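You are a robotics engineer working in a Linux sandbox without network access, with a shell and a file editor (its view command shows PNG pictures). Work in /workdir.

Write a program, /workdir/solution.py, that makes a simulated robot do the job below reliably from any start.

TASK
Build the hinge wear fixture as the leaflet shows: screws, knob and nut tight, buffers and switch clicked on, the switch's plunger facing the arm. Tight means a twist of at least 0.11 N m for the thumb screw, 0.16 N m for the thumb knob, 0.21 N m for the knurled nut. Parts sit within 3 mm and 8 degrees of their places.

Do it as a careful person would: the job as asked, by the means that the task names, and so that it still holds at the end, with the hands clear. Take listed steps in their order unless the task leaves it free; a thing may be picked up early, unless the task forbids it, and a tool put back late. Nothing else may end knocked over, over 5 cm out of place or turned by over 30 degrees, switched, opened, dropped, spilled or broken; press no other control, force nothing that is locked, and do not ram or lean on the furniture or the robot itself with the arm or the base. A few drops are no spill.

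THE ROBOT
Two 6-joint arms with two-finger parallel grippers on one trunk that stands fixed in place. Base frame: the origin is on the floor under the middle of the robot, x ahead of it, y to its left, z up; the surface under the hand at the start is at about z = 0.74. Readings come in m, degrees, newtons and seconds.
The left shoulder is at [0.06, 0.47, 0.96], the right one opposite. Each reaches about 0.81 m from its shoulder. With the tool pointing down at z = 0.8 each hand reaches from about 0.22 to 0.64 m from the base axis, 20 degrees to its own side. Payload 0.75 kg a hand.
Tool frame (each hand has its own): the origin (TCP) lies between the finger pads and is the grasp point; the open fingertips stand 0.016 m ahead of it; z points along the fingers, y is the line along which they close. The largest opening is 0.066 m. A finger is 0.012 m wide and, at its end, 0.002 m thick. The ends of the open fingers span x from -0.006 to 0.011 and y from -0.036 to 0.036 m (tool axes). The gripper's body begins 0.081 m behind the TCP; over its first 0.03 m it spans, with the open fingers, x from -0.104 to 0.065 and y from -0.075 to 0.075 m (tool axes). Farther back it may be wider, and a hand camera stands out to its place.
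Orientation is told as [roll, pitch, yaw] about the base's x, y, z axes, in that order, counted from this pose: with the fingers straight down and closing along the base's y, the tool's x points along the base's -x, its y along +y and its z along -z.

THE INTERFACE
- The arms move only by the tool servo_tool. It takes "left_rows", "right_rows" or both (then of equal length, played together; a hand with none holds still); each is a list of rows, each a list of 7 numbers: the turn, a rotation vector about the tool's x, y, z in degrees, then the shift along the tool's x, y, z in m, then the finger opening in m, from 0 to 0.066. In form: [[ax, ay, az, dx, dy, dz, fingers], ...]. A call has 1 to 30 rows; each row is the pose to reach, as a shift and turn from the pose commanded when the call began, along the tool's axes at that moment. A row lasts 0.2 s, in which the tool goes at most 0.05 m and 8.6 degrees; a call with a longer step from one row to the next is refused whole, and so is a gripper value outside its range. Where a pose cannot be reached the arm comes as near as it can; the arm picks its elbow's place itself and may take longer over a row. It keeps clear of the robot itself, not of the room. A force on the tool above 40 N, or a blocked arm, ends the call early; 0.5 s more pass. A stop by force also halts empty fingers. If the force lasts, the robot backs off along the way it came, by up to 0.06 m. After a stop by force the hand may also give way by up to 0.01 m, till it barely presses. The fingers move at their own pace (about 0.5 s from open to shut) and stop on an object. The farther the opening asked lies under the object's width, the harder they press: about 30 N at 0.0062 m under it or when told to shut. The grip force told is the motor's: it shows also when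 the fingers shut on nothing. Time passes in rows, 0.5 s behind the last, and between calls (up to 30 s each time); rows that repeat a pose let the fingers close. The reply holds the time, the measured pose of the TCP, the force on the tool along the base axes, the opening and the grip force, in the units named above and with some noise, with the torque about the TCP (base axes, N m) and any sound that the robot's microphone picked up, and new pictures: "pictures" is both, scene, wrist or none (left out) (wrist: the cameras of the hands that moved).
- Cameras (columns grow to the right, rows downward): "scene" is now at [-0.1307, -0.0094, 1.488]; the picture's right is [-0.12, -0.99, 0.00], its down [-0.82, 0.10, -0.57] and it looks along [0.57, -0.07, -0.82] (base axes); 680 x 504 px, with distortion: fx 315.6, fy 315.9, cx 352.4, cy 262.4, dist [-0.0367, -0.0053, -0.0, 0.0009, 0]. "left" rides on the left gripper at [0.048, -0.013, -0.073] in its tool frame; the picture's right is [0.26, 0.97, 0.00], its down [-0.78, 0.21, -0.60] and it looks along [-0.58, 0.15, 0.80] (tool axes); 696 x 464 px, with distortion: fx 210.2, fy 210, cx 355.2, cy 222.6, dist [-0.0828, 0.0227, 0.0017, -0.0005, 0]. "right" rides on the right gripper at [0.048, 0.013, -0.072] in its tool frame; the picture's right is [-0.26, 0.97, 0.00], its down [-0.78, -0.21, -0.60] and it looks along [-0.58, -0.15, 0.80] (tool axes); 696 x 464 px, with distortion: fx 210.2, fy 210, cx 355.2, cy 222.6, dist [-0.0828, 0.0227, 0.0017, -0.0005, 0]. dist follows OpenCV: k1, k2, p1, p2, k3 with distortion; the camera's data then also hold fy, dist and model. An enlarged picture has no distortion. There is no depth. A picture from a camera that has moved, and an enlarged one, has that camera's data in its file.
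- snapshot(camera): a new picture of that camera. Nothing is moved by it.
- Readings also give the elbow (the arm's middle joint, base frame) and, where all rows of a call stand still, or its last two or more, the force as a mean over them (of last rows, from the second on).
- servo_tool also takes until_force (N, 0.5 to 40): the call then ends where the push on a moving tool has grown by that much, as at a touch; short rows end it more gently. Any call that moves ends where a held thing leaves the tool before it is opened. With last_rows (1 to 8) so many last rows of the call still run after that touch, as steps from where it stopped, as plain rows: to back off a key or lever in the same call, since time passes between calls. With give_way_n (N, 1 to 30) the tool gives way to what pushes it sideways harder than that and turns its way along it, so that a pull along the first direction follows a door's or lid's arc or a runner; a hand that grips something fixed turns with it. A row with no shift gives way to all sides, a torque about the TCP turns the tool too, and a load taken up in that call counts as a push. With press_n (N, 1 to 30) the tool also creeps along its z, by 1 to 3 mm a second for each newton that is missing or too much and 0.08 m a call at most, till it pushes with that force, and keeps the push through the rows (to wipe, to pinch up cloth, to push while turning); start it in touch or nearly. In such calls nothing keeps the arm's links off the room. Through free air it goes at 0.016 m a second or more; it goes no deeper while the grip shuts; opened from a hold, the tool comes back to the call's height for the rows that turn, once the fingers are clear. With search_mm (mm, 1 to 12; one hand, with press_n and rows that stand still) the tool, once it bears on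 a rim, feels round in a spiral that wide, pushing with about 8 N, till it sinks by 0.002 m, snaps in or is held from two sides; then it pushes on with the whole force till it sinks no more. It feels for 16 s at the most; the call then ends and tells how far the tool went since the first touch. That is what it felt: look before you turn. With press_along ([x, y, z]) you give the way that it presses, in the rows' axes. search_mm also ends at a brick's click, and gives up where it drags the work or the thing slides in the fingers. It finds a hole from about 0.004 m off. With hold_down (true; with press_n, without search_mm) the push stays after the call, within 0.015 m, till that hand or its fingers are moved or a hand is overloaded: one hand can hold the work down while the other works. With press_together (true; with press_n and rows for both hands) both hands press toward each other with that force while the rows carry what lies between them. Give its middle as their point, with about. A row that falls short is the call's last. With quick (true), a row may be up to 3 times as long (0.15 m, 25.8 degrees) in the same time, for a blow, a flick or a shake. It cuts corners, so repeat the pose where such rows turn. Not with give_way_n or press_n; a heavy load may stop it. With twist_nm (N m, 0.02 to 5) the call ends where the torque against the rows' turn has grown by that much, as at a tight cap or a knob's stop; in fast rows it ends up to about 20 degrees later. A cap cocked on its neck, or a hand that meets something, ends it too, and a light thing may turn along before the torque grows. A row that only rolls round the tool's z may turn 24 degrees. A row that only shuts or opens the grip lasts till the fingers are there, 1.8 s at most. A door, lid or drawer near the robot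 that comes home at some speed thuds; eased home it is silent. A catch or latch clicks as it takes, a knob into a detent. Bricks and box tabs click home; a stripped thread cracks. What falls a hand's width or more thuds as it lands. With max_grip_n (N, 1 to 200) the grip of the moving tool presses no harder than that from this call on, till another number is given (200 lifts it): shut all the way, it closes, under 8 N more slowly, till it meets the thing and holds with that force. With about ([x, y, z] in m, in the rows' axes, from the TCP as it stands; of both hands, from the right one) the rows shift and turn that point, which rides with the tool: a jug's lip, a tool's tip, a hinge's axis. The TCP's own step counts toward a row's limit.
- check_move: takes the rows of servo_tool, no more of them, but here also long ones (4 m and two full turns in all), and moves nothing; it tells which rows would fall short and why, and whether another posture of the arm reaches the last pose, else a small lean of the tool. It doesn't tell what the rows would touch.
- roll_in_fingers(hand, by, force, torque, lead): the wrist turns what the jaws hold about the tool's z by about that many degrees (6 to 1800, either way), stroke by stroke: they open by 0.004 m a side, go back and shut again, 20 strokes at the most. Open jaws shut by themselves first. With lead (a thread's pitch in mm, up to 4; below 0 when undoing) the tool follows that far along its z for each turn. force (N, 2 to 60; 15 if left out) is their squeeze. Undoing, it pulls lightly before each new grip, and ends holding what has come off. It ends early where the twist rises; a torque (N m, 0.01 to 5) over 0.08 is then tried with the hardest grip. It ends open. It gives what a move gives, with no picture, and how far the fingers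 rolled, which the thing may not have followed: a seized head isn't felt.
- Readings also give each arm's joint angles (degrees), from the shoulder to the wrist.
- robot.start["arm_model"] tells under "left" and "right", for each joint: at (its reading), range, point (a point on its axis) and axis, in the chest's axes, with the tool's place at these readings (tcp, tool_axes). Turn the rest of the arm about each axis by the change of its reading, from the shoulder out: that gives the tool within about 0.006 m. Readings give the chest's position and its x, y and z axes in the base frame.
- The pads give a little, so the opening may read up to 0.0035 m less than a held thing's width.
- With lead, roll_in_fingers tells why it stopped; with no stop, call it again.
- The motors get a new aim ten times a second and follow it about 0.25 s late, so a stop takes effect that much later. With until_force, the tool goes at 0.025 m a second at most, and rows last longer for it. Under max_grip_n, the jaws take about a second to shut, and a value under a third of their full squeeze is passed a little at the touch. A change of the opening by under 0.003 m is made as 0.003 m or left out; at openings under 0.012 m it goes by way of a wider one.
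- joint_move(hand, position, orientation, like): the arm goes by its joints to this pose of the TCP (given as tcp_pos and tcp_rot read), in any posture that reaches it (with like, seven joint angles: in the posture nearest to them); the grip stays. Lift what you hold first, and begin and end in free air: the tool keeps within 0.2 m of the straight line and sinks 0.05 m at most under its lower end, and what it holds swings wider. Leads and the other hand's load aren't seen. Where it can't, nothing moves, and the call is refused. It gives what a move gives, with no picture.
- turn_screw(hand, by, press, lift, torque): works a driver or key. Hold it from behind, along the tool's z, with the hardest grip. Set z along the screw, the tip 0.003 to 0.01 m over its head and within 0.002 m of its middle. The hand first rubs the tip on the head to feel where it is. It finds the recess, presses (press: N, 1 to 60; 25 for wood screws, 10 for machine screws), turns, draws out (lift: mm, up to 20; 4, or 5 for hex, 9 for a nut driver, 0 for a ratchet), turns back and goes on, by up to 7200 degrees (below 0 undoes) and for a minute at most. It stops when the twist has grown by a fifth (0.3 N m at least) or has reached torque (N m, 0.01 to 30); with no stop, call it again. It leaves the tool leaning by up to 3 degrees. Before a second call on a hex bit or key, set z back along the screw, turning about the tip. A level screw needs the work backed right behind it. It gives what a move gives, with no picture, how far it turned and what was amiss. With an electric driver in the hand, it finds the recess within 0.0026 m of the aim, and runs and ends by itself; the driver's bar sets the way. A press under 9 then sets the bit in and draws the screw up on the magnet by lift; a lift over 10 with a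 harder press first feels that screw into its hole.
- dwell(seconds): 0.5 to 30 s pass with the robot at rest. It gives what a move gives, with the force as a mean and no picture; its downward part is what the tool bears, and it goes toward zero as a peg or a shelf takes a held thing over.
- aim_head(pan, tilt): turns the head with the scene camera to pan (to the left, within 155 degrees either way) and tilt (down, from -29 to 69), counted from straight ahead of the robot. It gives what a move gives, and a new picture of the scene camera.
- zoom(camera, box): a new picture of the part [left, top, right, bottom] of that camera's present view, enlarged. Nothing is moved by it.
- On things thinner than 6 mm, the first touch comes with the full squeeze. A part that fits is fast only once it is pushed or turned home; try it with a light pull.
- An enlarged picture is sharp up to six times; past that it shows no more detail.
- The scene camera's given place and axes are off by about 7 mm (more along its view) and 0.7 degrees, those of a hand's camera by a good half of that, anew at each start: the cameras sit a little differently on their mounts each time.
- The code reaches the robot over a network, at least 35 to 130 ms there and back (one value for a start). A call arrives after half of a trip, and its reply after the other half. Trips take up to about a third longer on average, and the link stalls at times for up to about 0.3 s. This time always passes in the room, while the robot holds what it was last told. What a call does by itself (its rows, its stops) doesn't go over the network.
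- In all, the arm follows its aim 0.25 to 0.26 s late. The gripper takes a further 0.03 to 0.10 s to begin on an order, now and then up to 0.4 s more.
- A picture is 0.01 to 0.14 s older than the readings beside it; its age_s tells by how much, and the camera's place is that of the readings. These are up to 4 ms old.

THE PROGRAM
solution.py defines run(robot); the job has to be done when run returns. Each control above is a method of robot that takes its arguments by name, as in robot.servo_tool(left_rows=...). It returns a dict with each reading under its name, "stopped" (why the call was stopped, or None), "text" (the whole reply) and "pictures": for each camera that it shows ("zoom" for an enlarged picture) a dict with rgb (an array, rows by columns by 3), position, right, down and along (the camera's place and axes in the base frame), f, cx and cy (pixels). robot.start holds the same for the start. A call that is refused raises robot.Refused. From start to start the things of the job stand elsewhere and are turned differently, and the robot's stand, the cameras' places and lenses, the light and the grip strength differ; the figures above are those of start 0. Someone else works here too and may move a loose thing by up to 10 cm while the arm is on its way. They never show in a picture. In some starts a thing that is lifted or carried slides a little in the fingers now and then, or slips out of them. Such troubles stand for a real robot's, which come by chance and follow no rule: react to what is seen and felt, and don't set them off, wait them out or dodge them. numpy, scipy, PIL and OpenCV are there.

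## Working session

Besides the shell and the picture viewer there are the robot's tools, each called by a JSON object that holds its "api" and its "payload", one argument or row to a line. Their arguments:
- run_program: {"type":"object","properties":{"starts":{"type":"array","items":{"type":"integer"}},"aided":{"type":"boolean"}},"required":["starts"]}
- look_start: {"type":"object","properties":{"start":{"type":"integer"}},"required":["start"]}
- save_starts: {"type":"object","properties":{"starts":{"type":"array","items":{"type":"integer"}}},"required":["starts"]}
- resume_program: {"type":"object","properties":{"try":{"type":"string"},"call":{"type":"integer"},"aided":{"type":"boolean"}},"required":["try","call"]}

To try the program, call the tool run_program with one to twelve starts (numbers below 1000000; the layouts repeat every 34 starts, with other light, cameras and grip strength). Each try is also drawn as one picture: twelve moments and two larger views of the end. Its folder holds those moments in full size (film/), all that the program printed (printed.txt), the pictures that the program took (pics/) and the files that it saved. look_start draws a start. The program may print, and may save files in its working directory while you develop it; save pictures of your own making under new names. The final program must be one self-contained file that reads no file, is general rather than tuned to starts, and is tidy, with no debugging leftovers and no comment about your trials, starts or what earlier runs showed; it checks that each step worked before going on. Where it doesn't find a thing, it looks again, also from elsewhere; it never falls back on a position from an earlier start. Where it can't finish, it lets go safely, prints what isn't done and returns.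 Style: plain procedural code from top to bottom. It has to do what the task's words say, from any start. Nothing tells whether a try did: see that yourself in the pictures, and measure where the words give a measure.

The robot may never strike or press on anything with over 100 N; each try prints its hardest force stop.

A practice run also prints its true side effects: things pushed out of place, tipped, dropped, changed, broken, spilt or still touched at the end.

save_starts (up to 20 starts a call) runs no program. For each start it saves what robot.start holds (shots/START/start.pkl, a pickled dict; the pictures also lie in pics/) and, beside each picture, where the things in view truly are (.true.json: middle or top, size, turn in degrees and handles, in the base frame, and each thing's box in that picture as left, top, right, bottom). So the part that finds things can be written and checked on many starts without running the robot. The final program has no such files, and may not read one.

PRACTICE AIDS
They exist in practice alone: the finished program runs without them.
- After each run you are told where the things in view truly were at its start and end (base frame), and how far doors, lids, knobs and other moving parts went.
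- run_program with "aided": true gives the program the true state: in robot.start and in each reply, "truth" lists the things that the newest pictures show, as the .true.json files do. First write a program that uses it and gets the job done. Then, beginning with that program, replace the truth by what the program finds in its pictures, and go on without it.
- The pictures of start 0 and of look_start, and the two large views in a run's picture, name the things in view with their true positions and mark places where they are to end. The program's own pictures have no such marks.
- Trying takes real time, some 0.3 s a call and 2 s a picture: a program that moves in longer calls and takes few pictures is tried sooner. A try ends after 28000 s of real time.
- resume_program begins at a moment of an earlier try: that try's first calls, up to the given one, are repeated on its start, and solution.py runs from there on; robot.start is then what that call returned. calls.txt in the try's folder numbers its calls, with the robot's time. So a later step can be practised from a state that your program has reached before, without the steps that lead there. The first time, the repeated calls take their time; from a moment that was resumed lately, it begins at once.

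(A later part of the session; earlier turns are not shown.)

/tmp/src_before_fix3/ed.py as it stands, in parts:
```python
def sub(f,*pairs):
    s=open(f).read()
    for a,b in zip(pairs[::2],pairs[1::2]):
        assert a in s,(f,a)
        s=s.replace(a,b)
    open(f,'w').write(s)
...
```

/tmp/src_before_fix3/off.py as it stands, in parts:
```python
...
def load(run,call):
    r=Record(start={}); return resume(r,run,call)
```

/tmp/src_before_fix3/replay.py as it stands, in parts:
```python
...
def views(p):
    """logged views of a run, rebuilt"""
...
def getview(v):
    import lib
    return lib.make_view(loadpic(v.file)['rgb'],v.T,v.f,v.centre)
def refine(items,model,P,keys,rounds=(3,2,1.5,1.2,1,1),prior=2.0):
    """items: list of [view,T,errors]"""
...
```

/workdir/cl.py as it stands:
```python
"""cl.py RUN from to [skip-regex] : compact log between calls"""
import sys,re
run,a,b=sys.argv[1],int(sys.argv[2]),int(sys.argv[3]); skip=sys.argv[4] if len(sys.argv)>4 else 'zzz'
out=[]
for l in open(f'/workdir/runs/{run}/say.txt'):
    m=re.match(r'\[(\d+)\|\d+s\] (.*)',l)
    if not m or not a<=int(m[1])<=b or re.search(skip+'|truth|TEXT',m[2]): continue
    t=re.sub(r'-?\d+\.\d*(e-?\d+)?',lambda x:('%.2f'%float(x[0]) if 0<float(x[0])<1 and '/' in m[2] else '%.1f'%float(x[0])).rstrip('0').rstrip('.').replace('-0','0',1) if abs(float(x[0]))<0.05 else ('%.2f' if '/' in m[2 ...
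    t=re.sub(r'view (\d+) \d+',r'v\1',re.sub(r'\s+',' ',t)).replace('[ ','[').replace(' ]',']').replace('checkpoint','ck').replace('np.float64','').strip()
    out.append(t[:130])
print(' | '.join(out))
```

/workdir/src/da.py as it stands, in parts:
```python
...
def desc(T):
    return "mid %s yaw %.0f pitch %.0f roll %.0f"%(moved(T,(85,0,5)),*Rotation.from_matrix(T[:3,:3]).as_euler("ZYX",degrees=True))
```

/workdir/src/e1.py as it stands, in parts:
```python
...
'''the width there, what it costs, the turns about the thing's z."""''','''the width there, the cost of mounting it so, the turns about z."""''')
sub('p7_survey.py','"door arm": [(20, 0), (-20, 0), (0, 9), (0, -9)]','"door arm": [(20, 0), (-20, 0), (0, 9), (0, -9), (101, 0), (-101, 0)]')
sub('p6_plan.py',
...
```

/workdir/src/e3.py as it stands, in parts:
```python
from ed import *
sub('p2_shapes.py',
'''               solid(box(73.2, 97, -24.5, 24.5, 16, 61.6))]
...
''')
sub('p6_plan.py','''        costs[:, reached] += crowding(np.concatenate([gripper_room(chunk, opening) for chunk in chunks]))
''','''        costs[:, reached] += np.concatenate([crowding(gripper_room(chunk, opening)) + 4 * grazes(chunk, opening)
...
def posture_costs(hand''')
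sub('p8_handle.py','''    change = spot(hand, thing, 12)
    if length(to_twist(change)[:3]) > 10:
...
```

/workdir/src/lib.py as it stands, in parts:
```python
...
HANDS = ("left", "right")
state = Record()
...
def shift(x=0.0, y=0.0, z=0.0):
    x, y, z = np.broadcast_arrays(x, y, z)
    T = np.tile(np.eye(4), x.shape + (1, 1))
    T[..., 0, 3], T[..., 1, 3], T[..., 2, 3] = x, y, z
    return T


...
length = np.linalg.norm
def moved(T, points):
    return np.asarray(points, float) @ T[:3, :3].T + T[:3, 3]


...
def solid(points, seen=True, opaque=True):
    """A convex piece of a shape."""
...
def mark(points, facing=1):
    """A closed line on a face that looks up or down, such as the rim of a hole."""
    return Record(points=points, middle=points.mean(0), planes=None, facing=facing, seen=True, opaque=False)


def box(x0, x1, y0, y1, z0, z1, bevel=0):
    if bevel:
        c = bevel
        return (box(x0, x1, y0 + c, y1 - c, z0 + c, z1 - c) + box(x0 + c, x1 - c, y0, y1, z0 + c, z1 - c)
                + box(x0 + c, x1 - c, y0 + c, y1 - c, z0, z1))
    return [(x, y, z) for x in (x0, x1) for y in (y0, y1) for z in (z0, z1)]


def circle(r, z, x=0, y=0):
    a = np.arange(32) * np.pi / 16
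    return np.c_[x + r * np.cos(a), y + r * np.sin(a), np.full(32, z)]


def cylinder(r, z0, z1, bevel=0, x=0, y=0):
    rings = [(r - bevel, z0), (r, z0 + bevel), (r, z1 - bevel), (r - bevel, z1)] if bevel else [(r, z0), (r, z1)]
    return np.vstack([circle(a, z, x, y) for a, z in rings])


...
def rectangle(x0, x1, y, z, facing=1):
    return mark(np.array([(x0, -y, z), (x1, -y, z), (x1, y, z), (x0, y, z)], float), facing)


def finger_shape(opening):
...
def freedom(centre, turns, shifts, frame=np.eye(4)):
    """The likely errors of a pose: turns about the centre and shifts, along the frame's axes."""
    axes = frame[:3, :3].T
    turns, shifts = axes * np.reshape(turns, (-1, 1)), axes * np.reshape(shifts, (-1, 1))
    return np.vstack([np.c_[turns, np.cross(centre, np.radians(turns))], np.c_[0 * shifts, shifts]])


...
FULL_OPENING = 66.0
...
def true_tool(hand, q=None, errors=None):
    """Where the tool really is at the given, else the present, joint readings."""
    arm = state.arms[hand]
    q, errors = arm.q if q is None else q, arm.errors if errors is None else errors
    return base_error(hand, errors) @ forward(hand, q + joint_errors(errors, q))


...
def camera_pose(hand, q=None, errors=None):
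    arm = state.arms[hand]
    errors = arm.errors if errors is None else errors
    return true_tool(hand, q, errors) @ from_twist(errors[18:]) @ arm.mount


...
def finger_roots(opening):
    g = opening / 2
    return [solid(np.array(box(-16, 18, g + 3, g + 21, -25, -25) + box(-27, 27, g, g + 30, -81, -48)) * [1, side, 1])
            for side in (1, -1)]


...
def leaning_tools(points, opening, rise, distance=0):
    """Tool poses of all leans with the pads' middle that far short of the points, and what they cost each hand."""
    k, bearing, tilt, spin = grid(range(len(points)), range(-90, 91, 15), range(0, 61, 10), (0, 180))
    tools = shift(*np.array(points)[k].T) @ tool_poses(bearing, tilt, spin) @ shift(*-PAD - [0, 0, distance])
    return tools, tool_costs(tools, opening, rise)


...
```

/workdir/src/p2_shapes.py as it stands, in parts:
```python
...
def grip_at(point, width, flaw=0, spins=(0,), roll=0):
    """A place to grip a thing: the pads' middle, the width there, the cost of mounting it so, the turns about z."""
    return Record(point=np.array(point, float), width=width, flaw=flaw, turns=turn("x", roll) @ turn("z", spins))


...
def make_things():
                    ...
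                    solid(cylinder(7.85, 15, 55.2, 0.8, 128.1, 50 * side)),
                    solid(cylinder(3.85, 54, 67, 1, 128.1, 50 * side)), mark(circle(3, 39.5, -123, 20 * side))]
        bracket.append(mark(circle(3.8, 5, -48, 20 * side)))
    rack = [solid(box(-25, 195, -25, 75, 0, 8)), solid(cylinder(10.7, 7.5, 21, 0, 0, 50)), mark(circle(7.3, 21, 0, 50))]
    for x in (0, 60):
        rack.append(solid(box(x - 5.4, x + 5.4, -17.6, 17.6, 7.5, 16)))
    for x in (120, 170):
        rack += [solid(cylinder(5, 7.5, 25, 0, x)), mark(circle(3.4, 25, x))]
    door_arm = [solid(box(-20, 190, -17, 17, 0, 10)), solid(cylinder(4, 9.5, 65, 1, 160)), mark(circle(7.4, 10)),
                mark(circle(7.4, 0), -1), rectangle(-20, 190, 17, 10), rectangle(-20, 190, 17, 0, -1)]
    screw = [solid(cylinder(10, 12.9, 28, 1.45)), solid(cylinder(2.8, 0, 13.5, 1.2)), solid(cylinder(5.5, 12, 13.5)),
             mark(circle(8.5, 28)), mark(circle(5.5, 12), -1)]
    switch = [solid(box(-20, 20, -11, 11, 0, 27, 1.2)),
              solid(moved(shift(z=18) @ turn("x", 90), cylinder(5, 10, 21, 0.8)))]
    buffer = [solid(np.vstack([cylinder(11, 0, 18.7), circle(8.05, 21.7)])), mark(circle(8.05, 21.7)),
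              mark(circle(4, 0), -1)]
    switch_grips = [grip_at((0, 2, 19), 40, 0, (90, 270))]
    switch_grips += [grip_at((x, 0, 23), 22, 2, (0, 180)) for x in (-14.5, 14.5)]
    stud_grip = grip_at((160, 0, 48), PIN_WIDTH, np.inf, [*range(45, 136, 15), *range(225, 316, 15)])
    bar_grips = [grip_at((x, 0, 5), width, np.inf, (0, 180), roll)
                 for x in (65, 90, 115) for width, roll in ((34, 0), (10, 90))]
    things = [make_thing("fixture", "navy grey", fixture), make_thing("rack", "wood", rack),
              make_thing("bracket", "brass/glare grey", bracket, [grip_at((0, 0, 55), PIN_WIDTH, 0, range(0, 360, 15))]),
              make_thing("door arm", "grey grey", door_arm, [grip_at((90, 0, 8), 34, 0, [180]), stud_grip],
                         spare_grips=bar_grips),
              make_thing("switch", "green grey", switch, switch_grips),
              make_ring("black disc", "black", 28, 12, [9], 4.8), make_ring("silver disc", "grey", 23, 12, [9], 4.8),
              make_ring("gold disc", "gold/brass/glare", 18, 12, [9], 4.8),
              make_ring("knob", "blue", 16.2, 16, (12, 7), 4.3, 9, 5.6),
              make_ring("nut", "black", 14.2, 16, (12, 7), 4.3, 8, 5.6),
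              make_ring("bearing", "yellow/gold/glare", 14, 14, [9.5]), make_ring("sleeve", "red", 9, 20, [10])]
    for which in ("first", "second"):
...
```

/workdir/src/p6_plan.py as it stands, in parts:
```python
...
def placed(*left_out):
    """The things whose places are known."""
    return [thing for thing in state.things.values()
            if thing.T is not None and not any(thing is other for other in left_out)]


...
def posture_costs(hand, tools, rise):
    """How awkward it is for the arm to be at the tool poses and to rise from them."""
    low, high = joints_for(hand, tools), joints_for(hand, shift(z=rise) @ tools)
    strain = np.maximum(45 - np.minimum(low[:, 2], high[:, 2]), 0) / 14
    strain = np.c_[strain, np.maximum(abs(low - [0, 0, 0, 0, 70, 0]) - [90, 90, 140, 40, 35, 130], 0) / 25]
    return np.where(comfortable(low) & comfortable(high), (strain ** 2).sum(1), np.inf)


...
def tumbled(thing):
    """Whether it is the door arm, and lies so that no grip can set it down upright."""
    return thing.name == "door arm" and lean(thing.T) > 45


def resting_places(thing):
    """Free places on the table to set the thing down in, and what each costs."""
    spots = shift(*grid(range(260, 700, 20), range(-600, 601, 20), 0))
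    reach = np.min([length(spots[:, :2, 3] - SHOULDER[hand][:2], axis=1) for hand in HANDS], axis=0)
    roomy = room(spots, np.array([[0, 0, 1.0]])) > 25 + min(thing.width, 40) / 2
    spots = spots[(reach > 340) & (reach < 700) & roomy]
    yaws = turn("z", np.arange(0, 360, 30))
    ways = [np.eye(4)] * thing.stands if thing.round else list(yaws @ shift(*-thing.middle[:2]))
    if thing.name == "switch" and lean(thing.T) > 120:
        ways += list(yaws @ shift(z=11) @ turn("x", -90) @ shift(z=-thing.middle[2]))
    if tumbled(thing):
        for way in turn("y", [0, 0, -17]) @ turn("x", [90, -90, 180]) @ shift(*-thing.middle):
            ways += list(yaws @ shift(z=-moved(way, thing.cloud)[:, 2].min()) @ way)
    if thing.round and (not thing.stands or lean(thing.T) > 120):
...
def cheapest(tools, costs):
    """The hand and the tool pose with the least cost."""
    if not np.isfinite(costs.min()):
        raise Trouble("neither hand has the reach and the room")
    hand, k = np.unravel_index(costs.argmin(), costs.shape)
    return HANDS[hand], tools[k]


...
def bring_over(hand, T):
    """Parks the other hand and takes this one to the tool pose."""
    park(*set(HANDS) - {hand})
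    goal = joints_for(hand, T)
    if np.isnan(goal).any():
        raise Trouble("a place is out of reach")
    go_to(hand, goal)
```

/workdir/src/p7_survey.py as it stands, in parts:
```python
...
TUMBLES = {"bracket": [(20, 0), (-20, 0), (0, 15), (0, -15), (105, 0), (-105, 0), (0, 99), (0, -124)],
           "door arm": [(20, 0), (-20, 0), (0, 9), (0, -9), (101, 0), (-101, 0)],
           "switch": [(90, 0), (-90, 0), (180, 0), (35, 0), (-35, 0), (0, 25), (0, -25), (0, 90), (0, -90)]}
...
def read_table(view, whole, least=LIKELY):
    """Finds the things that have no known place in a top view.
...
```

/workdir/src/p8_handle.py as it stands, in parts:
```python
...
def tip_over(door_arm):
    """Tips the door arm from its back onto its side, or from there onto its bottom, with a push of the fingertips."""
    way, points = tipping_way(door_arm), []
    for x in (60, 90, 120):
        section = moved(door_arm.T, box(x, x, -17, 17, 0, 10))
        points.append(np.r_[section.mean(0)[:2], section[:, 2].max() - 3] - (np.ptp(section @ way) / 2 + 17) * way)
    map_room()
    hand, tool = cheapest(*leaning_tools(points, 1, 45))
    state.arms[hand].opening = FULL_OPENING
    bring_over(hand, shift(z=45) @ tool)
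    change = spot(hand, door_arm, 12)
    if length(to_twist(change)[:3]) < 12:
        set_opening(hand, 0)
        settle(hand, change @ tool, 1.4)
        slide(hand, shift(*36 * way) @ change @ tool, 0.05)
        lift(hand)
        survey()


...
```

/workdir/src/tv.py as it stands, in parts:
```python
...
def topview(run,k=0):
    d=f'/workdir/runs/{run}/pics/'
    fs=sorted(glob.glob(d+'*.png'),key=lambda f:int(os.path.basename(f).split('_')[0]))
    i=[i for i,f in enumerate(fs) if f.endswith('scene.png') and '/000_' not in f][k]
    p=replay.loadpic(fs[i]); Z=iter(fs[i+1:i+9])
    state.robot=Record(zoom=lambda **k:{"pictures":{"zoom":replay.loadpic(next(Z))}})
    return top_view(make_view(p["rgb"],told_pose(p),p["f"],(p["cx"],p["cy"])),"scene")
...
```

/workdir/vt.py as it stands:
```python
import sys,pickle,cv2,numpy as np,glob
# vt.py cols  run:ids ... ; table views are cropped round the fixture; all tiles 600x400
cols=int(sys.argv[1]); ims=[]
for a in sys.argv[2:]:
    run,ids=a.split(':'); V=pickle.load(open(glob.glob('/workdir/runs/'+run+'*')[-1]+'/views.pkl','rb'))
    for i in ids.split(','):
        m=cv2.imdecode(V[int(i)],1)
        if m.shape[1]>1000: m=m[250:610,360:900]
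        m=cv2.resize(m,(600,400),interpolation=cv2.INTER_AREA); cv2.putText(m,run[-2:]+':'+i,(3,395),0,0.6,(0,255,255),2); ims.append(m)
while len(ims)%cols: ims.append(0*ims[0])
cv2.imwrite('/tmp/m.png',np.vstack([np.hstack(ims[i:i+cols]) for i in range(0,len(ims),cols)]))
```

{"api": "resume_program", "payload": {
  "try": "046_start57",
  "call": 740
}}

```text
start 57: the program ran to its end; ended at 2570 s after 467 calls; force stops 0; side effects: none; picture: runs/049_start57/film.png
truly, at the start (base frame, m): hinge fixture middle [0.505, 0.15, 0.775], turned -90.0 degrees; pin bracket middle [0.634, 0.276, 0.782], turned -79.0 degrees; thrust washer middle [0.399, 0.596, 0.758], turned -83.0 degrees; thrust bearing middle [0.309, 0.601, 0.747], turned 23.0 degrees; door arm middle [0.353, 0.048, 0.772], turned -82.0 degrees; flanged bush middle [0.665, 0.467, 0.749], turned 159.0 degrees; spacer sleeve middle [0.343, 0.524, 0.75], turned 74.0 degrees; top washer middle [0.407, 0.536, 0.758], turned -83.0 degrees; black load disc middle [0.547, -0.171, 0.746], turned -62.0 degrees; silver load disc middle [0.636, 0.101, 0.746], turned 28.0 degrees; gold load disc middle [0.421, -0.112, 0.746], turned -18.0 degrees; thumb screw middle [0.296, 0.463, 0.749], turned 108.0 degrees; thumb screw middle [0.551, 0.468, 0.749], turned 57.0 degrees; thumb knob middle [0.331, 0.301, 0.748], turned 168.0 degrees; knurled nut middle [0.45, -0.225, 0.748], turned -153.0 degrees; count switch middle [0.498, -0.382, 0.753], turned 171.0 degrees
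truly, at the end (base frame, m): hinge fixture middle [0.462, 0.149, 0.775], turned -92.0 degrees; pin bracket middle [0.466, 0.246, 0.822], turned -92.0 degrees; thrust washer middle [0.464, 0.224, 0.787], turned -25.0 degrees; thrust bearing middle [0.464, 0.224, 0.796], turned -130.0 degrees; door arm middle [0.462, 0.139, 0.836], turned -92.0 degrees; flanged bush middle [0.665, 0.467, 0.749], turned 159.0 degrees; spacer sleeve middle [0.343, 0.524, 0.75], turned 74.0 degrees; top washer middle [0.407, 0.536, 0.758], turned -83.0 degrees; black load disc middle [0.547, -0.171, 0.746], turned -62.0 degrees; silver load disc middle [0.636, 0.101, 0.746], turned 28.0 degrees; gold load disc middle [0.421, -0.112, 0.746], turned -18.0 degrees; thumb screw middle [0.487, 0.271, 0.787], turned 43.0 degrees; thumb screw middle [0.447, 0.273, 0.787], turned 72.0 degrees; thumb knob middle [0.331, 0.301, 0.748], turned 168.0 degrees; knurled nut middle [0.45, -0.225, 0.748], turned -153.0 degrees; count switch middle [0.498, -0.382, 0.753], turned 171.0 degrees
Setback: a place is out of reach
Setback: a place is out of reach
```

{"api": "resume_program", "payload": {
  "try": "046_start64",
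  "call": 628
}}

```text
start 64: the program ran to its end; ended at 1507 s after 116 calls; force stops 0; side effects: none; picture: runs/050_start64/film.png
truly, at the start (base frame, m): hinge fixture middle [0.505, 0.05, 0.775], turned -90.0 degrees; pin bracket middle [0.539, 0.285, 0.782], turned -81.0 degrees; thrust washer middle [0.32, 0.442, 0.758], turned -92.0 degrees; thrust bearing middle [0.68, 0.37, 0.747], turned 45.0 degrees; door arm middle [0.323, 0.0, 0.772], turned -97.0 degrees; flanged bush middle [0.319, 0.531, 0.749], turned 88.0 degrees; spacer sleeve middle [0.307, 0.173, 0.75], turned -53.0 degrees; top washer middle [0.318, 0.382, 0.758], turned -92.0 degrees; black load disc middle [0.745, -0.289, 0.746], turned -124.0 degrees; silver load disc middle [0.558, -0.191, 0.746], turned -58.0 degrees; gold load disc middle [0.557, -0.325, 0.746], turned 41.0 degrees; thumb screw middle [0.469, 0.329, 0.749], turned -45.0 degrees; thumb screw middle [0.36, 0.412, 0.758], turned 82.0 degrees; thumb knob middle [0.505, 0.387, 0.748], turned 164.0 degrees; knurled nut middle [0.308, -0.345, 0.748], turned 141.0 degrees; count switch middle [0.399, -0.181, 0.753], turned 137.0 degrees
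truly, at the end (base frame, m): hinge fixture middle [0.405, 0.04, 0.775], turned -92.0 degrees; pin bracket middle [0.408, 0.136, 0.822], turned -93.0 degrees; thrust bearing middle [0.407, 0.115, 0.796], turned -52.0 degrees; door arm middle [0.404, 0.029, 0.836], turned -92.0 degrees; flanged bush middle [0.319, 0.531, 0.749], turned 88.0 degrees; spacer sleeve middle [0.45, 0.283, 0.75], turned -68.0 degrees; top washer middle [0.318, 0.382, 0.758], turned -92.0 degrees; black load disc middle [0.745, -0.289, 0.746], turned -124.0 degrees; silver load disc middle [0.558, -0.191, 0.746], turned -58.0 degrees; gold load disc middle [0.557, -0.325, 0.746], turned 41.0 degrees; thumb screw middle [0.429, 0.162, 0.787], turned 17.0 degrees; thumb screw middle [0.389, 0.163, 0.787], turned -48.0 degrees; thumb knob middle [0.505, 0.387, 0.748], turned 164.0 degrees; knurled nut middle [0.308, -0.345, 0.748], turned 141.0 degrees; count switch middle [0.405, -0.215, 0.753], turned 30.0 degrees; stop buffer middle [0.435, -0.371, 0.751], turned 144.0 degrees
Setback: the door arm is not where it was
```

```bash
cd /workdir; python cl.py 049_start57 0 2000 "settle|down|v[0-9]+ examine|view [0-9]+ [0-9]+ examine|check door|seat fixture|^fixture|goal" | cut -c1-5500; echo;  python cl.py 050_start64 0 2000 "settle|down|view [0-9]+ [0-9]+ examine|seat fixture|^fixture|goal" | cut -c1-2500
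```

```text
view 1 table; missing [] weak [] odd [('door arm', 20, 18)] | examined 0.8 [434.9 106.0 32.8] [166.4 0.6 122.6] | route door arm left [769.9 354.4 17.0] tilt 38.0 20.0 grip [115.0 0 5.0] costs [16.9 0.4 20.5] | v5 spot door arm 0.67/257 | spot [4.8 0.1 3.0] [-0.6 0.3 0.3] at [445.3 128.6 21.0] 123.0 | v6 spot door arm 0.72/272 | spot [2.8 -0.3 0] [0 0.1 0] at [448.0 128.2 21.0] 123.0 | v7 hold door arm 0.93/162 | hold gap 11.8 turn [1.1 -1.9 -0.6] shift [-3.5 -0.4 1.6] | v8 hold door arm 0.99/158 | hold gap 11.5 turn [-0.1 -0.3 0.2] shift [0.1 0.6 1.6] | examined 0.8 [694.6 315.6 16.2] [-149.7 0.1 89.8] | v12 spot door arm 0.69/455 | spot [0.1 0.1 0.4] [0.1 -0.3 -0.2] at [680.8 339.5 16.8] 90.0 | SETBACK a place is out of reach | ck setback 809 | view 13 table; missing ['door arm'] weak [] odd [] | view 20 table; missing ['door arm'] weak [] odd [] | view 21 table; missing ['door arm'] weak [('fixture', (0.7)), ('rack', (0.7)), ('switch', (0.7)), ('black disc', (0.7)), ('silver  | view 22 table; missing ['door arm'] weak [('fixture', (1.0)), ('rack', (1.0)), ('switch', (1.0)), ('black disc', (1.0)), ('silver  | view 23 table; missing ['door arm'] weak [] odd [] | view 24 table; missing ['door arm'] weak [('fixture', (0.7)), ('rack', (0.7)), ('switch', (0.7)), ('black disc', (0.7)), ('silver  | view 25 table; missing ['door arm'] weak [('fixture', (0.8)), ('rack', (0.8)), ('switch', (0.8)), ('black disc', (0.8)), ('silver  | view 26 table; missing ['door arm'] weak [('fixture', (1.2)), ('rack', (1.2)), ('switch', (1.2)), ('black disc', (1.2)), ('silver  | view 27 table; missing ['door arm'] weak [] odd [] | view 28 table; missing ['door arm'] weak [('fixture', (0.6)), ('rack', (0.6)), ('switch', (0.6)), ('black disc', (0.6)), ('silver  | view 29 table; missing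 [] weak [('door arm', (1.0))] odd [('door arm', 93, 40)] | examined 0.9 [694.9 315.4 16.2] [-149.7 0.1 89.0] | v33 spot door arm 0.86/237 | spot [1.1 0.2 2.9] [1.0 0.5 -0.1] at [682.2 339.4 19.6] 88.0 | SETBACK a place is out of reach | ck setback 953 | view 34 table; missing ['door arm'] weak [] odd [] | view 41 table; missing ['door arm'] weak [] odd [] | view 42 table; missing ['door arm'] weak [('fixture', (0.7)), ('rack', (0.7)), ('switch', (0.7)), ('black disc', (0.7)), ('silver  | view 43 table; missing ['door arm'] weak [('fixture', (0.7)), ('rack', (0.7)), ('switch', (0.7)), ('black disc', (0.7)), ('silver  | view 44 table; missing ['door arm'] weak [] odd [] | view 45 table; missing ['door arm'] weak [('fixture', (0.5)), ('rack', (0.5)), ('switch', (0.5)), ('black disc', (0.5)), ('silver  | view 46 table; missing ['door arm'] weak [('fixture', (0.8)), ('rack', (0.8)), ('switch', (0.8)), ('black disc', (0.8)), ('silver  | view 47 table; missing ['door arm'] weak [('fixture', (1.2)), ('rack', (1.2)), ('switch', (1.2)), ('black disc', (1.2)), ('silver  | view 48 table; missing ['door arm'] weak [] odd [] | view 49 table; missing ['door arm'] weak [('fixture', (0.6)), ('rack', (0.6)), ('switch', (0.6)), ('black disc', (0.6)), ('silver  | view 50 table; missing ['door arm'] weak [] odd [] | view 51 table; missing ['door arm'] weak [('fixture', (0.7)), ('rack', (0.7)), ('switch', (0.7)), ('black disc', (0.7)), ('silver  | view 52 table; missing ['door arm'] weak [] odd [] | view 53 table; missing ['door arm'] weak [('fixture', (0.5)), ('rack', (0.5)), ('switch', (0.5)), ('black disc', (0.5)), ('silver  | view 54 table; missing [] weak [('fixture', (0.8)), ('rack', (0.8)), ('door arm', (1.2)), ('switch', (0.8)), ('black disc', (0.8)) | examined 0.8 [694.4 316.2 16.3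] [-149.8 0.2 88.0] | v58 spot door arm 0.94/178 | spot [-2.2 -2.1 2.6] [0.3 0.3 -0.2] at [678.3 337.8 19.9] 88.0 | view 59 table; missing [] weak [] odd [] | examined 0.9 [708.9 293.2 6.7] [-150.1 0.1 0.2] | route door arm left [753.6 442.5 0] tilt 20.0 20.0 grip [160.0 0 48.0] costs [2.6 0.3 8.6] | v63 spot door arm 0.98/403 | spot [0.2 0.3 -0.1] [0 0 0] at [709.0 293.6 34.1] 0 | v64 spot door arm 0.97/405 | spot [0.3 0 0.1] [0 0 0] at [709.3 293.6 34.1] 0 | v65 hold door arm 0.98/321 | hold gap 7.4 turn [-1.9 -0.1 -0.3] shift [-0.2 1.4 1.8] | v66 hold door arm 0.98/325 | hold gap 7.4 turn [-0.2 -0.2 -0.1] shift [0 0 -0.1] | examined 0.9 [681.6 401.5 6.5] [-149.4 0.1 -0.2] | route door arm left final tilt 15.0 15.0 grip [90.0 0 8.0] costs [1.9 1.4 0] | v70 spot door arm 1.00/407 | spot [0.6 0.3 0] [0 0 -0.1] at [682.2 401.7 34.0] 0 | v71 spot door arm 1.00/409 | spot [0 0.2 -0.1] [0 0 0] at [682.2 401.8 33.9] 0 | v72 hold door arm 1.00/329 | hold gap 33.7 turn [0 -0.7 0] shift [-0.1 0 -0.2] | ck fetched door arm 1175 | lookout 70 70 from vertical 42.0 cost 13.6 | v73 hold door arm 1.00/329 | hold gap 33.7 turn [0.1 0.1 0] shift [-0.2 0.1 -0.1] | v75 seat bracket 0.99/128 | base [-0.7 -0.5 0.5] strain 1.3 | ck on door arm 1197 | ck put door arm 1202 | ck mounted door arm 1202 | end

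view 1 table; missing [] weak [] odd [] | route door arm left final tilt 0 0 grip [90.0 0 8.0] costs [0 0.2 0] | v2 spot door arm 0.58/361 | SETBACK the door arm is not where it was | ck setback 645 | view 3 table; missing [] weak [] odd [] | examined 1.0 [420.1 282.9 14.0] [-92.2 -4.6 0.3] | route door arm left [326.4 602.5 0] tilt 8.0 10.0 grip [160.0 0 48.0] costs [2.2 0.1 7.4] | v7 spot door arm 0.94/569 | spot [0 0.1 1.0] [0.1 -0.4 0] at [420.1 285.2 42.5] 4.0 | v8 spot door arm 0.95/608 | spot [0.1 -0.1 0.1] [-0.1 0.6 -0.1] at [420.2 285.1 42.6] 5.0 | slipped? 0.1 0.8 | v9 hold door arm 0.84/421 | hold gap 7.5 turn [-0.3 -15.4 5.1] shift [-14.2 1.5 5.7] | v10 hold door arm 1.00/499 | hold gap 7.5 turn [0.5 0.9 -1.1] shift [-1.8 -0.7 0.6] | examined 0.9 [404.5 568.5 6.4] [-35.6 0.2 0] | route door arm left final tilt 0 0 grip [90.0 0 8.0] costs [0 0.6 0] | v14 spot door arm 0.99/430 | spot [-0.3 -0.1 0.7] [0 0 -0.1] at [404.3 568.4 34.6] 0 | v15 spot door arm 0.98/408 | spot [0.1 0.1 0] [0 0 0] at [404.5 568.4 34.5] 0 | v16 hold door arm 1.00/315 | hold gap 33.6 turn [0.1 -0.2 0] shift [-1.0 0.1 0] | ck fetched door arm 709 | lookout 40 14 from vertical 50.0 cost 15.9 | v17 hold door arm 0.97/314 | hold gap 33.6 turn [0 0.1 -0.1] shift [-0.1 -0.1 -0.2] | v19 seat bracket 1.00/28 | base [-0.5 -0.3 -0.6] strain 0.9 | ck on door arm 734 | v21 check door arm 0.97/407 | check door arm [0 0 0 0 0.2 1.7] | ck put door arm 739 | ck mounted door arm 739 | end
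```

```bash
cd /workdir; python vt.py 3 049_start57:2,3,4,5,7,9,12,13,58; grep -n "SETBACK" -B8 runs/049_start57/say.txt | cut -c1-170 | head -30
```

```text
19-[788|132s] touch down [ 1.08 -1.18  2.26]
20-[803|181s] view 9 803 examine 0.72/535
21-[803|181s] view 10 803 examine 0.79/239
22-[803|181s] view 11 803 examine 0.95/553
23-[803|181s] examined 0.82 [694.63 315.59  16.23] [-149.67    0.07   89.81]
24-[807|199s] view 12 807 spot door arm 0.69/455
25-[807|199s] spot [0.07 0.14 0.44] [ 0.14 -0.32 -0.23] at [680.81 339.47  16.76] 90.0
26-[809|202s] settle [-1.12  0.65 -0.31]
27:[809|202s] SETBACK a place is out of reach
--
53-[946|579s] view 30 946 examine 0.88/253
54-[946|579s] view 31 946 examine 0.95/555
55-[946|579s] view 32 946 examine 0.85/223
56-[946|579s] examined 0.92 [694.94 315.37  16.19] [-149.68    0.13   89.05]
57-[949|594s] view 33 949 spot door arm 0.86/237
58-[949|594s] spot [1.12 0.25 2.89] [ 1.    0.49 -0.14] at [682.18 339.35  19.55] 88.0
59-[951|598s] settle [2.28 0.94 3.66]
60-[953|600s] settle [ 0.18 -0.4   0.24]
61:[953|600s] SETBACK a place is out of reach
```

View /tmp/m.png

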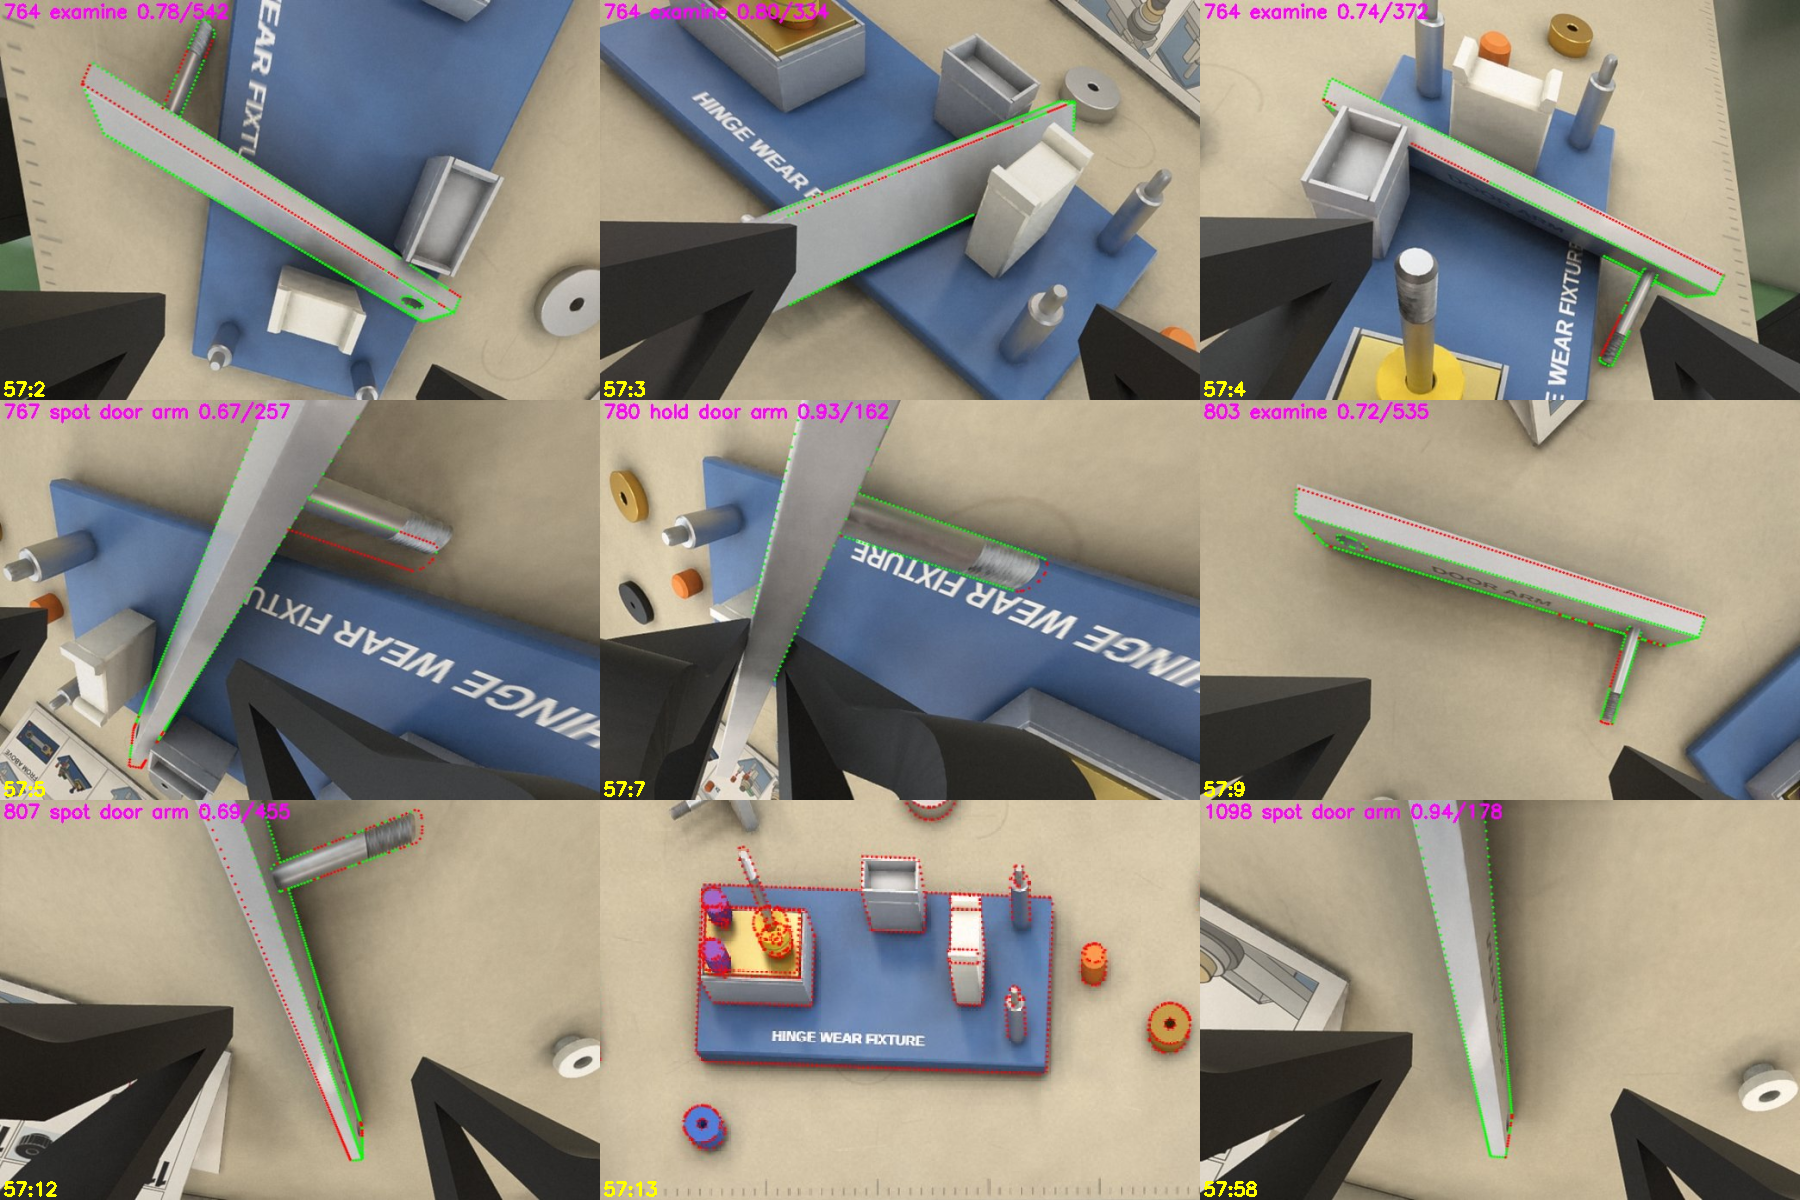

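```bash
cd /workdir/src; cat > t.py <<'EOF'
from da import *
import replay
items=[]
for run,names in (("049_start57",("examine","hold door","spot door")),("050_start64",("examine","hold door","spot door"))):
    for v in replay.views(run):
        if v.name.startswith(names) and v.found[0] is not None:
            off.load(run,max(int(f.split("ck_")[1][:-4]) for f in glob.glob(f"/workdir/runs/{run}/ck_*.pkl")))
            for h in HANDS: state.arms[h].q, state.arms[h].gap = v.arms[h]; state.arms[h].held=None
            hand=min(HANDS,key=lambda h:length(camera_pose(h)[:3,3]-v.T[:3,3]))
            view=replay.getview(v)
            view.blockers.append((finger_shape(state.arms[hand].gap) + finger_roots(state.arms[hand].gap), true_tool(hand), 1.5))
            view.blockers.append((state.fixture.shape,state.fixture.T,1))
            T=v.found[0]@shift(z=-1.7)
            items.append([view,T,freedom(moved(T,(85,0,6)),1,1.5)])
def model(P):
    return [solid(box(P['a'],P['b'],-P['w'],P['w'],0,P['t'])), solid(cylinder(4,11.5,P['s'],1,P['x'])), mark(circle(P['r'],P['t'])), mark(circle(P['r'],0),-1), rectangle(P['a'],P['b'],P['w'],P['t']), rectangle(P['a'],P['b'],P['w'],0,-1)]
P,F=replay.refine(items,model,dict(a=-20,b=190,w=17,t=12,s=65,x=160,r=7.4),['a','b','w','t','s','r'])
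print(len(items),np.array([100*f.support for f in F]).round())
EOF
python t.py
```

```text
rms 0.295 a=-19.86(0.09) b=190.0(0.12) w=16.92(0.02) t=11.79(0.06) s=65.23(0.19) r=7.41(0.05)
48 [ 14.   8.  93.  70.  72.  81.  97.  10.   5.  93.  90.   2.   8.  90.  92.   0.  10.  85.  96.   9.   5.  91.  98.  97.  98.  98.  10.   4.  94. 100. 100. 100. 100.  65.   7.  11.  98.  95.  96.  85. 100.   8.  24.
  98.  98.  98. 100.  98.]
```

```bash
cd /workdir/src; python dry2.py 0 3 7 > /tmp/dry_before.txt 2>&1; cat > e4.py <<'EOF'
from ed import *
sub("p2_shapes.py",
'''solid(box(-20, 190, -17, 17, 0, 10)), solid(cylinder(4, 9.5, 65, 1, 160)), mark(circle(7.4, 10)),''',
'''solid(box(-20, 190, -17, 17, 0, 12)), solid(cylinder(4, 11.5, 65, 1, 160)), mark(circle(7.4, 12)),''',
'''rectangle(-20, 190, 17, 10),''','''rectangle(-20, 190, 17, 12),''',
'''grip_at((160, 0, 48)''','''grip_at((160, 0, 50)''',
'''grip_at((x, 0, 5), width''','''grip_at((x, 0, 6), width''','''((34, 0), (10, 90))''','''((34, 0), (12, 90))''',
'''grip_at((90, 0, 8), 34''','''grip_at((90, 0, 9.5), 34''')
sub("p7_survey.py","(101, 0), (-101, 0)]","(90, 0), (-90, 0)]")
sub("p8_handle.py","-17, 17, 0, 10))","-17, 17, 0, 12))",
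'''    hand, tool = cheapest(*leaning_tools(points, 1, 45))
    state.arms[hand].opening = FULL_OPENING
    bring_over(hand, shift(z=45) @ tool)
    change =''','''    tools, costs = leaning_tools(points, 1, 45)
    hand, tool = cheapest(tools, costs + [posture_costs(hand, shift(*42 * way) @ tools, 30) for hand in HANDS])
    state.arms[hand].opening = FULL_OPENING
    bring_over(hand, shift(z=45) @ tool)
    change =''')
sub("p6_plan.py","(reach < 700) & roomy]","(reach < (640 if tumbled(thing) else 700)) & roomy]")
EOF
python e4.py; python build.py; python dry2.py 0 3 7 > /tmp/dry_after.txt 2>&1; diff /tmp/dry_before.txt /tmp/dry_after.txt | cut -c1-700; cat > t.py <<'EOF'
from tv import *
np.set_printoptions(precision=2, suppress=True, linewidth=220)
import da
for run,ck,k in (("049_start57",809,-3),("049_start57",809,-2),("049_start57",809,-1),("045_start20",None,-2),("050_start64",645,-1)):
    ck=ck or min(int(f.split("ck_")[1][:-4]) for f in glob.glob(f"/workdir/runs/{run}/ck_*.pkl"))
    th=load(run,ck)["door arm"]
    v=topview(run,k)
    for t in placed(state.fixture): t.T=t.T if t.base and t is not th else None
    th.base=None; th.sought_at=[]
    read_table(v,True)
    print(run,k,dict(state.report).get("door arm",np.zeros((1,1)))[:2].ravel(), th.T is not None and da.desc(th.T))
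EOF
python t.py
```

```text
1,3c1,3
< 040_start34 from [-90. 509.   2.] to [420.   0.] 0.0 moves 22 thrust washer left final 0 0 [0.25 4.71 0. ]
< 040_start37 from [-90. 505. -54.] to [420. -50.] 0.0 moves 20 thrust washer left final 0 0 [0.25 4.76 0. ]
< 040_start75 from [102. 570.  48.] to [410.  50.] 0.0 moves 23 first screw left [527. 447.88 9.5 ] 40 50 [ 5. 1.61 12.6 ] | thrust washer left final 10 10 [0.06 6.45 0. ] | top washer left final 15 15 [0.14 6.14 0. ]
---
> 040_start34 from [-90. 509.   2.] to [420.   0.] 0.0 moves 22 thrust washer left final 0 0 [0.25 4.71 0. ] | bush left final 0 0 [0.02 4.46 0. ]
> 040_start37 from [-90. 505. -54.] to [420. -50.] 0.0 moves 20 thrust washer left final 0 0 [0.25 4.76 0. ] | bush left final 10 10 [0.06 4.51 0. ]
> 040_start75 from [102. 570.  48.] to [410.  50.] 0.0 moves 23 first screw left [527. 447.88 9.5 ] 40 50 [ 5. 1.61 12.6 ] | thrust washer left final 10 10 [0.06 6.45 0. ] | bush left final 15 15 [0.14 4.59 0. ] | top washer left final 15 15 [0.14 6.14 0. ]
049_start57 -3 [ 1.4  0.9  0.7 99.9  1.4  0.9  0.7 99.9] mid [710.8 340.8  20.3] yaw -150 pitch -1 roll 100
049_start57 -2 [ 1.4  0.9  0.7 99.9  1.4  0.9  0.7 99.9] mid [710.8 340.7  20.3] yaw -150 pitch -1 roll 100
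049_start57 -1 [1.7 1.  0.7 0.  1.6 1.  0.7 0. ] mid [724.4 321.5   5. ] yaw -150 pitch -0 roll -0Traceback (most recent call last):
  File "/workdir/src/t.py", line 7, in <module>
    v=topview(run,k)
  File "/workdir/src/tv.py", line 7, in topview
    i=[i for i,f in enumerate(fs) if f.endswith('scene.png') and '/000_' not in f][k]
      ~~~~~~~~~~~~~~~~~~~~~~~~~~~~~~~~~~~~~~~~~~~~~~~~~~~~~~~~~~~~~~~~~~~~~~~~~~~~^^^
IndexError: list index out of range
```

```bash
cd /workdir; for s in 55 60 56 65 54; do echo "== $s"; grep -n "SETBACK" -B5 runs/046_start$s/say.txt | grep -v "truth\|checkpoint" | cut -c1-175 | sed -E 's/^[0-9]+[-:]//' | head -42; done
```

```text
== 55
[146|713s] view 36 146 hold first screw 0.97/100
[146|713s] hold gap 17.5 turn [0.   0.14 0.03] shift [-0.14  0.06  0.29]
[150|719s] touch down [0.63 0.9  0.37]
[152|723s] route gold disc right [ 520. -540.    0.] tilt 40.0 50.0 grip [0. 0. 9.] costs [1.7  1.67 7.89]
[157|741s] view 37 157 spot gold disc 0.41/128
[157|741s] SETBACK the gold disc is not where it was
--
[728|2059s] view 94 table; missing ['bearing'] weak [('fixture', np.float64(1.22)), ('rack', np.float64(1.22)), ('door arm', np.float64(1.22)), ('switch', np.float64(1.22)
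[738|2071s] view 95 table; missing ['bearing'] weak [('fixture', np.float64(1.29)), ('rack', np.float64(1.29)), ('door arm', np.float64(1.29)), ('switch', np.float64(1.29)
[751|2091s] view 96 table; missing [] weak [('fixture', np.float64(1.19)), ('rack', np.float64(1.19)), ('door arm', np.float64(1.19)), ('switch', np.float64(1.19)), ('blac
[751|2091s] route bearing right final tilt 24.0 40.0 grip [0.  0.  9.5] costs [0.53 1.15 0.  ]
[754|2101s] view 97 754 spot bearing 0.35/266
[754|2101s] SETBACK the bearing is not where it was
--
[1223|3390s] check silver disc [-0.12 -1.03  0.22  0.48 -0.28 -1.86]
[1223|3390s] route gold disc left final tilt 40.0 50.0 grip [0. 0. 9.] costs [1.8  1.76 0.  ]
[1228|3402s] view 177 1228 spot gold disc 0.38/144
[1228|3402s] SETBACK the gold disc is not where it was
== 60
[155|660s] pulled right [-0.64  4.33  2.07] [-5.52 -5.    0.  ] [13.7, 16.0, -3.7]
[155|660s] pulled left [5.81 3.49 0.3 ] [-12.22  -2.14 -10.  ] [21.1, -4.6, 5.4]
[156|662s] pulled right [-1.75  4.09  2.43] [-5.52 -5.    0.  ] [12.4, 14.8, -4.6]
[156|662s] pulled left [5.85 3.79 0.24] [-13.33  -2.14 -10.  ] [20.6, -2.6, 6.5]
[157|665s] STOPPED stopped in row 4 (right hand): the held thing left the tool; the commanded pose is now the measured one
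[159|666s] SETBACK stopped in row 4 (right hand): the held thing left the tool; the commanded pose is now the measured one
== 56
[229|856s] check bracket [ 0.45 -0.22 -0.05 -0.23 -0.01  0.58]
[229|860s] route first screw right [520.  -14.    9.5] tilt 30.0 30.0 grip [ 0.  0. 17.] costs [ 1.86  0.66 12.46]
[234|876s] view 50 234 spot first screw 0.00/119
[234|876s] SETBACK the first screw is not where it was
== 65
[207|869s] pulled left [-0.46  5.7  -3.8 ] [-8. -5.  0.] [13.5, 1.4, -7.5]
[207|869s] pulled right [ 7.76 -5.07  0.21] [-20.   5. -10.] [20.3, 4.2, 10.5]
[208|870s] pulled left [-3.31 -3.16 -2.26] [-8. -5.  0.] [9.3, -7.3, -5.2]
[208|870s] pulled right [ 6.13 -4.61  0.53] [-20.   5. -10.] [23.8, 2.7, 8.9]
[209|871s] STOPPED stopped in row 1 (left hand): the held thing left the tool; the commanded pose is now the measured one
[210|872s] SETBACK stopped in row 1 (left hand): the held thing left the tool; the commanded pose is now the measured one
--
[412|1407s] settle [-0.54 -1.39 -0.14]
[414|1409s] settle [-1.15 -2.28 -3.02]
[416|1412s] settle [1.69 2.35 1.66]
[418|1414s] settle [-2.35 -2.08 -3.04]
[420|1417s] settle [3.   3.96 8.77]
[422|1420s] SETBACK the fingers miss the first screw
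== 54
[78|489s] view 23 table; missing [] weak [] odd []
[78|489s] goal [  0.   0. -90. 400.  40.   0.] 0.2675839158423512 now [  0.     0.   -89.98 506.41  49.39   0.  ] 106.57294425077373
[78|492s] route sleeve left [560. 260.   0.] tilt 0.0 0.0 grip [ 0.  0. 10.] costs [0.   0.   8.08]
[81|516s] view 24 81 spot sleeve 0.00/221
[81|516s] SETBACK the sleeve is not where it was
```

```bash
cd /workdir; python vt.py 3 046_start55:37,38,97,98,177,178; python cl.py 046_start55 157 200 "settle|down|goal" | cut -c1-700;  python cl.py 046_start55 1228 1280 "settle|down|goal" | cut -c1-900; echo; python cl.py 046_start65 370 470 "down|goal" | cut -c1-1800
```

```text
v37 spot gold disc 0.41/128 | SETBACK the gold disc is not where it was | ck setback 157 | view 38 table; missing ['bearing'] weak [('fixture', (0.9)), ('rack', (0.9)), ('bracket', (0.9)), ('door arm', (0.9)), ('switch',  | view 39 table; missing ['bearing'] weak [('fixture', (0.6)), ('rack', (0.6)), ('bracket', (0.6)), ('door arm', (0.6)), ('switch',  | view 40 table; missing ['bearing'] weak [] odd [('gold disc', 90, 18), ('bush', 90, 12)]
v177 spot gold disc 0.38/144 | SETBACK the gold disc is not where it was | ck setback 1228 | view 178 table; missing ['gold disc'] weak [] odd [] | v179 seat fixture 0.94/308 | fixture [0.1 0.3 -0.2] [0.1 0.1 0] | v180 check gold disc 0.26/242 | check gold disc [-1.1 0.2 0 -0.2 -1.2 -0.9] | v181 seat fixture 0.95/353 | fixture [0.4 0.1 0.2] [0.1 0.1 0] | v182 check gold disc 0.26/230 | check gold disc [-0.5 -0.5 -0.1 0.7 -0.7 -2.5] | v183 seat fixture 0.94/236 | fixture [-0.2 -0.3 -0.2] [0 0 -0.1] | v184 check gold disc 0.17/219 | check gold disc [-0.5 0.7 0 -1.1 0 -3.5] | view 185 table; missing ['gold disc'] weak [] odd [] | view 186 table; missing ['gold disc'] weak [('fixture',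 (0.8)), ('rack', (0.8)), ('switch', (0.8)), ('nut', (0.8)), ('first buffer

stroke 1105 0 17.40 [0.30, -0.18, 0.09] | at [1.0 -0.5 0.6] | stroke 1190 0 17.40 [0, 0.07, 0] | at [0.8 -1.6 0.3] | stroke 1275 0 17.40 [0.26, -0.05, 0.08] | at [0.2 -1.1 0] | stroke 1360 0 17.40 [0.19, -0.18, 0.08] | at [0.5 -1.3 0.1] | stroke 1445 0 17.10 [0.20, 0.06, 0] | at [-0.1 -0.7 -0.4] | stroke 1530 0 17.40 [0.15, -0.12, 0] | at [0 -0.2 -0.1] | stroke 1615 0.06 17.10 [-0.26, 0, 0] | at [0.4 -0.6 0.1] | stroke 1700 0.06 17.40 [0.26, -0.17, 0.05] | at [0.9 -0.8 0.2] | stroke 1785 0 17.40 [0, 0, 0.08] | at [0.6 -1.2 -0.1] | stroke 1870 0 17.40 [0.16, -0.07, 0.06] | at [0.1 -1.1 -0.1] | stroke 1955 0 17.40 [0.25, -0.06, 0.09] | at [-0.2 -1.1 1.3] | stroke 2040 0 17.40 [-0.26, 0.14, 0] | at [0.7 -0.7 0.5] | STOPPED stopped in row 4 (right hand): the torque grew by the amount asked; the commanded pose is now the measured one | stroke 2125 0.11 17.40 [-0.26, 0.17, 0] | at [2.3 0.6 18.7] | settle [-0.5 -1.4 -0.1] | settle [-1.1 -2.3 -3.0] | settle [1.7 2.4 1.7] | settle [-2.4 -2.1 -3.0] | settle [3.0 4.0 8.8] | SETBACK the fingers miss the first screw | ck setback 422 | view 67 table; missing [] weak [] odd [] | v68 seat fixture 1.00/336 | fixture [0.5 -0.6 0] [0.1 0 0.1] | v69 check first screw 0.59/172 | check first screw [-0.2 -0.3 0 0.9 0.3 -1.0] | tighten right -60 25 | v70 spot first screw 0.66/204 | spot [-0.5 0.7 -0.9] [-0.1 0 0] at [387.6 -49.9 46.7] 0 | at [0.5 0.7 23.3] | settle [-0.6 -0.5 -1.0] | settle [0.3 -0.7 0.9] | settle [-0.6 0.7 -2.1] | settle [1.4 0.4 1.0] | settle [-0.2 -1.2 -1.9] | STOPPED stopped in row 3 (right hand): the torque grew by the amount asked; the commanded pose is now the measured one | stroke 0 0.11 17.40 [-0.16, 0, 0] | at [1.2 -0.6 15.6] | settle [0.1 -1.4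 0.9] | settle [1.2 1.0 -0.3] | settle [-1.2 0 -0.2]
```

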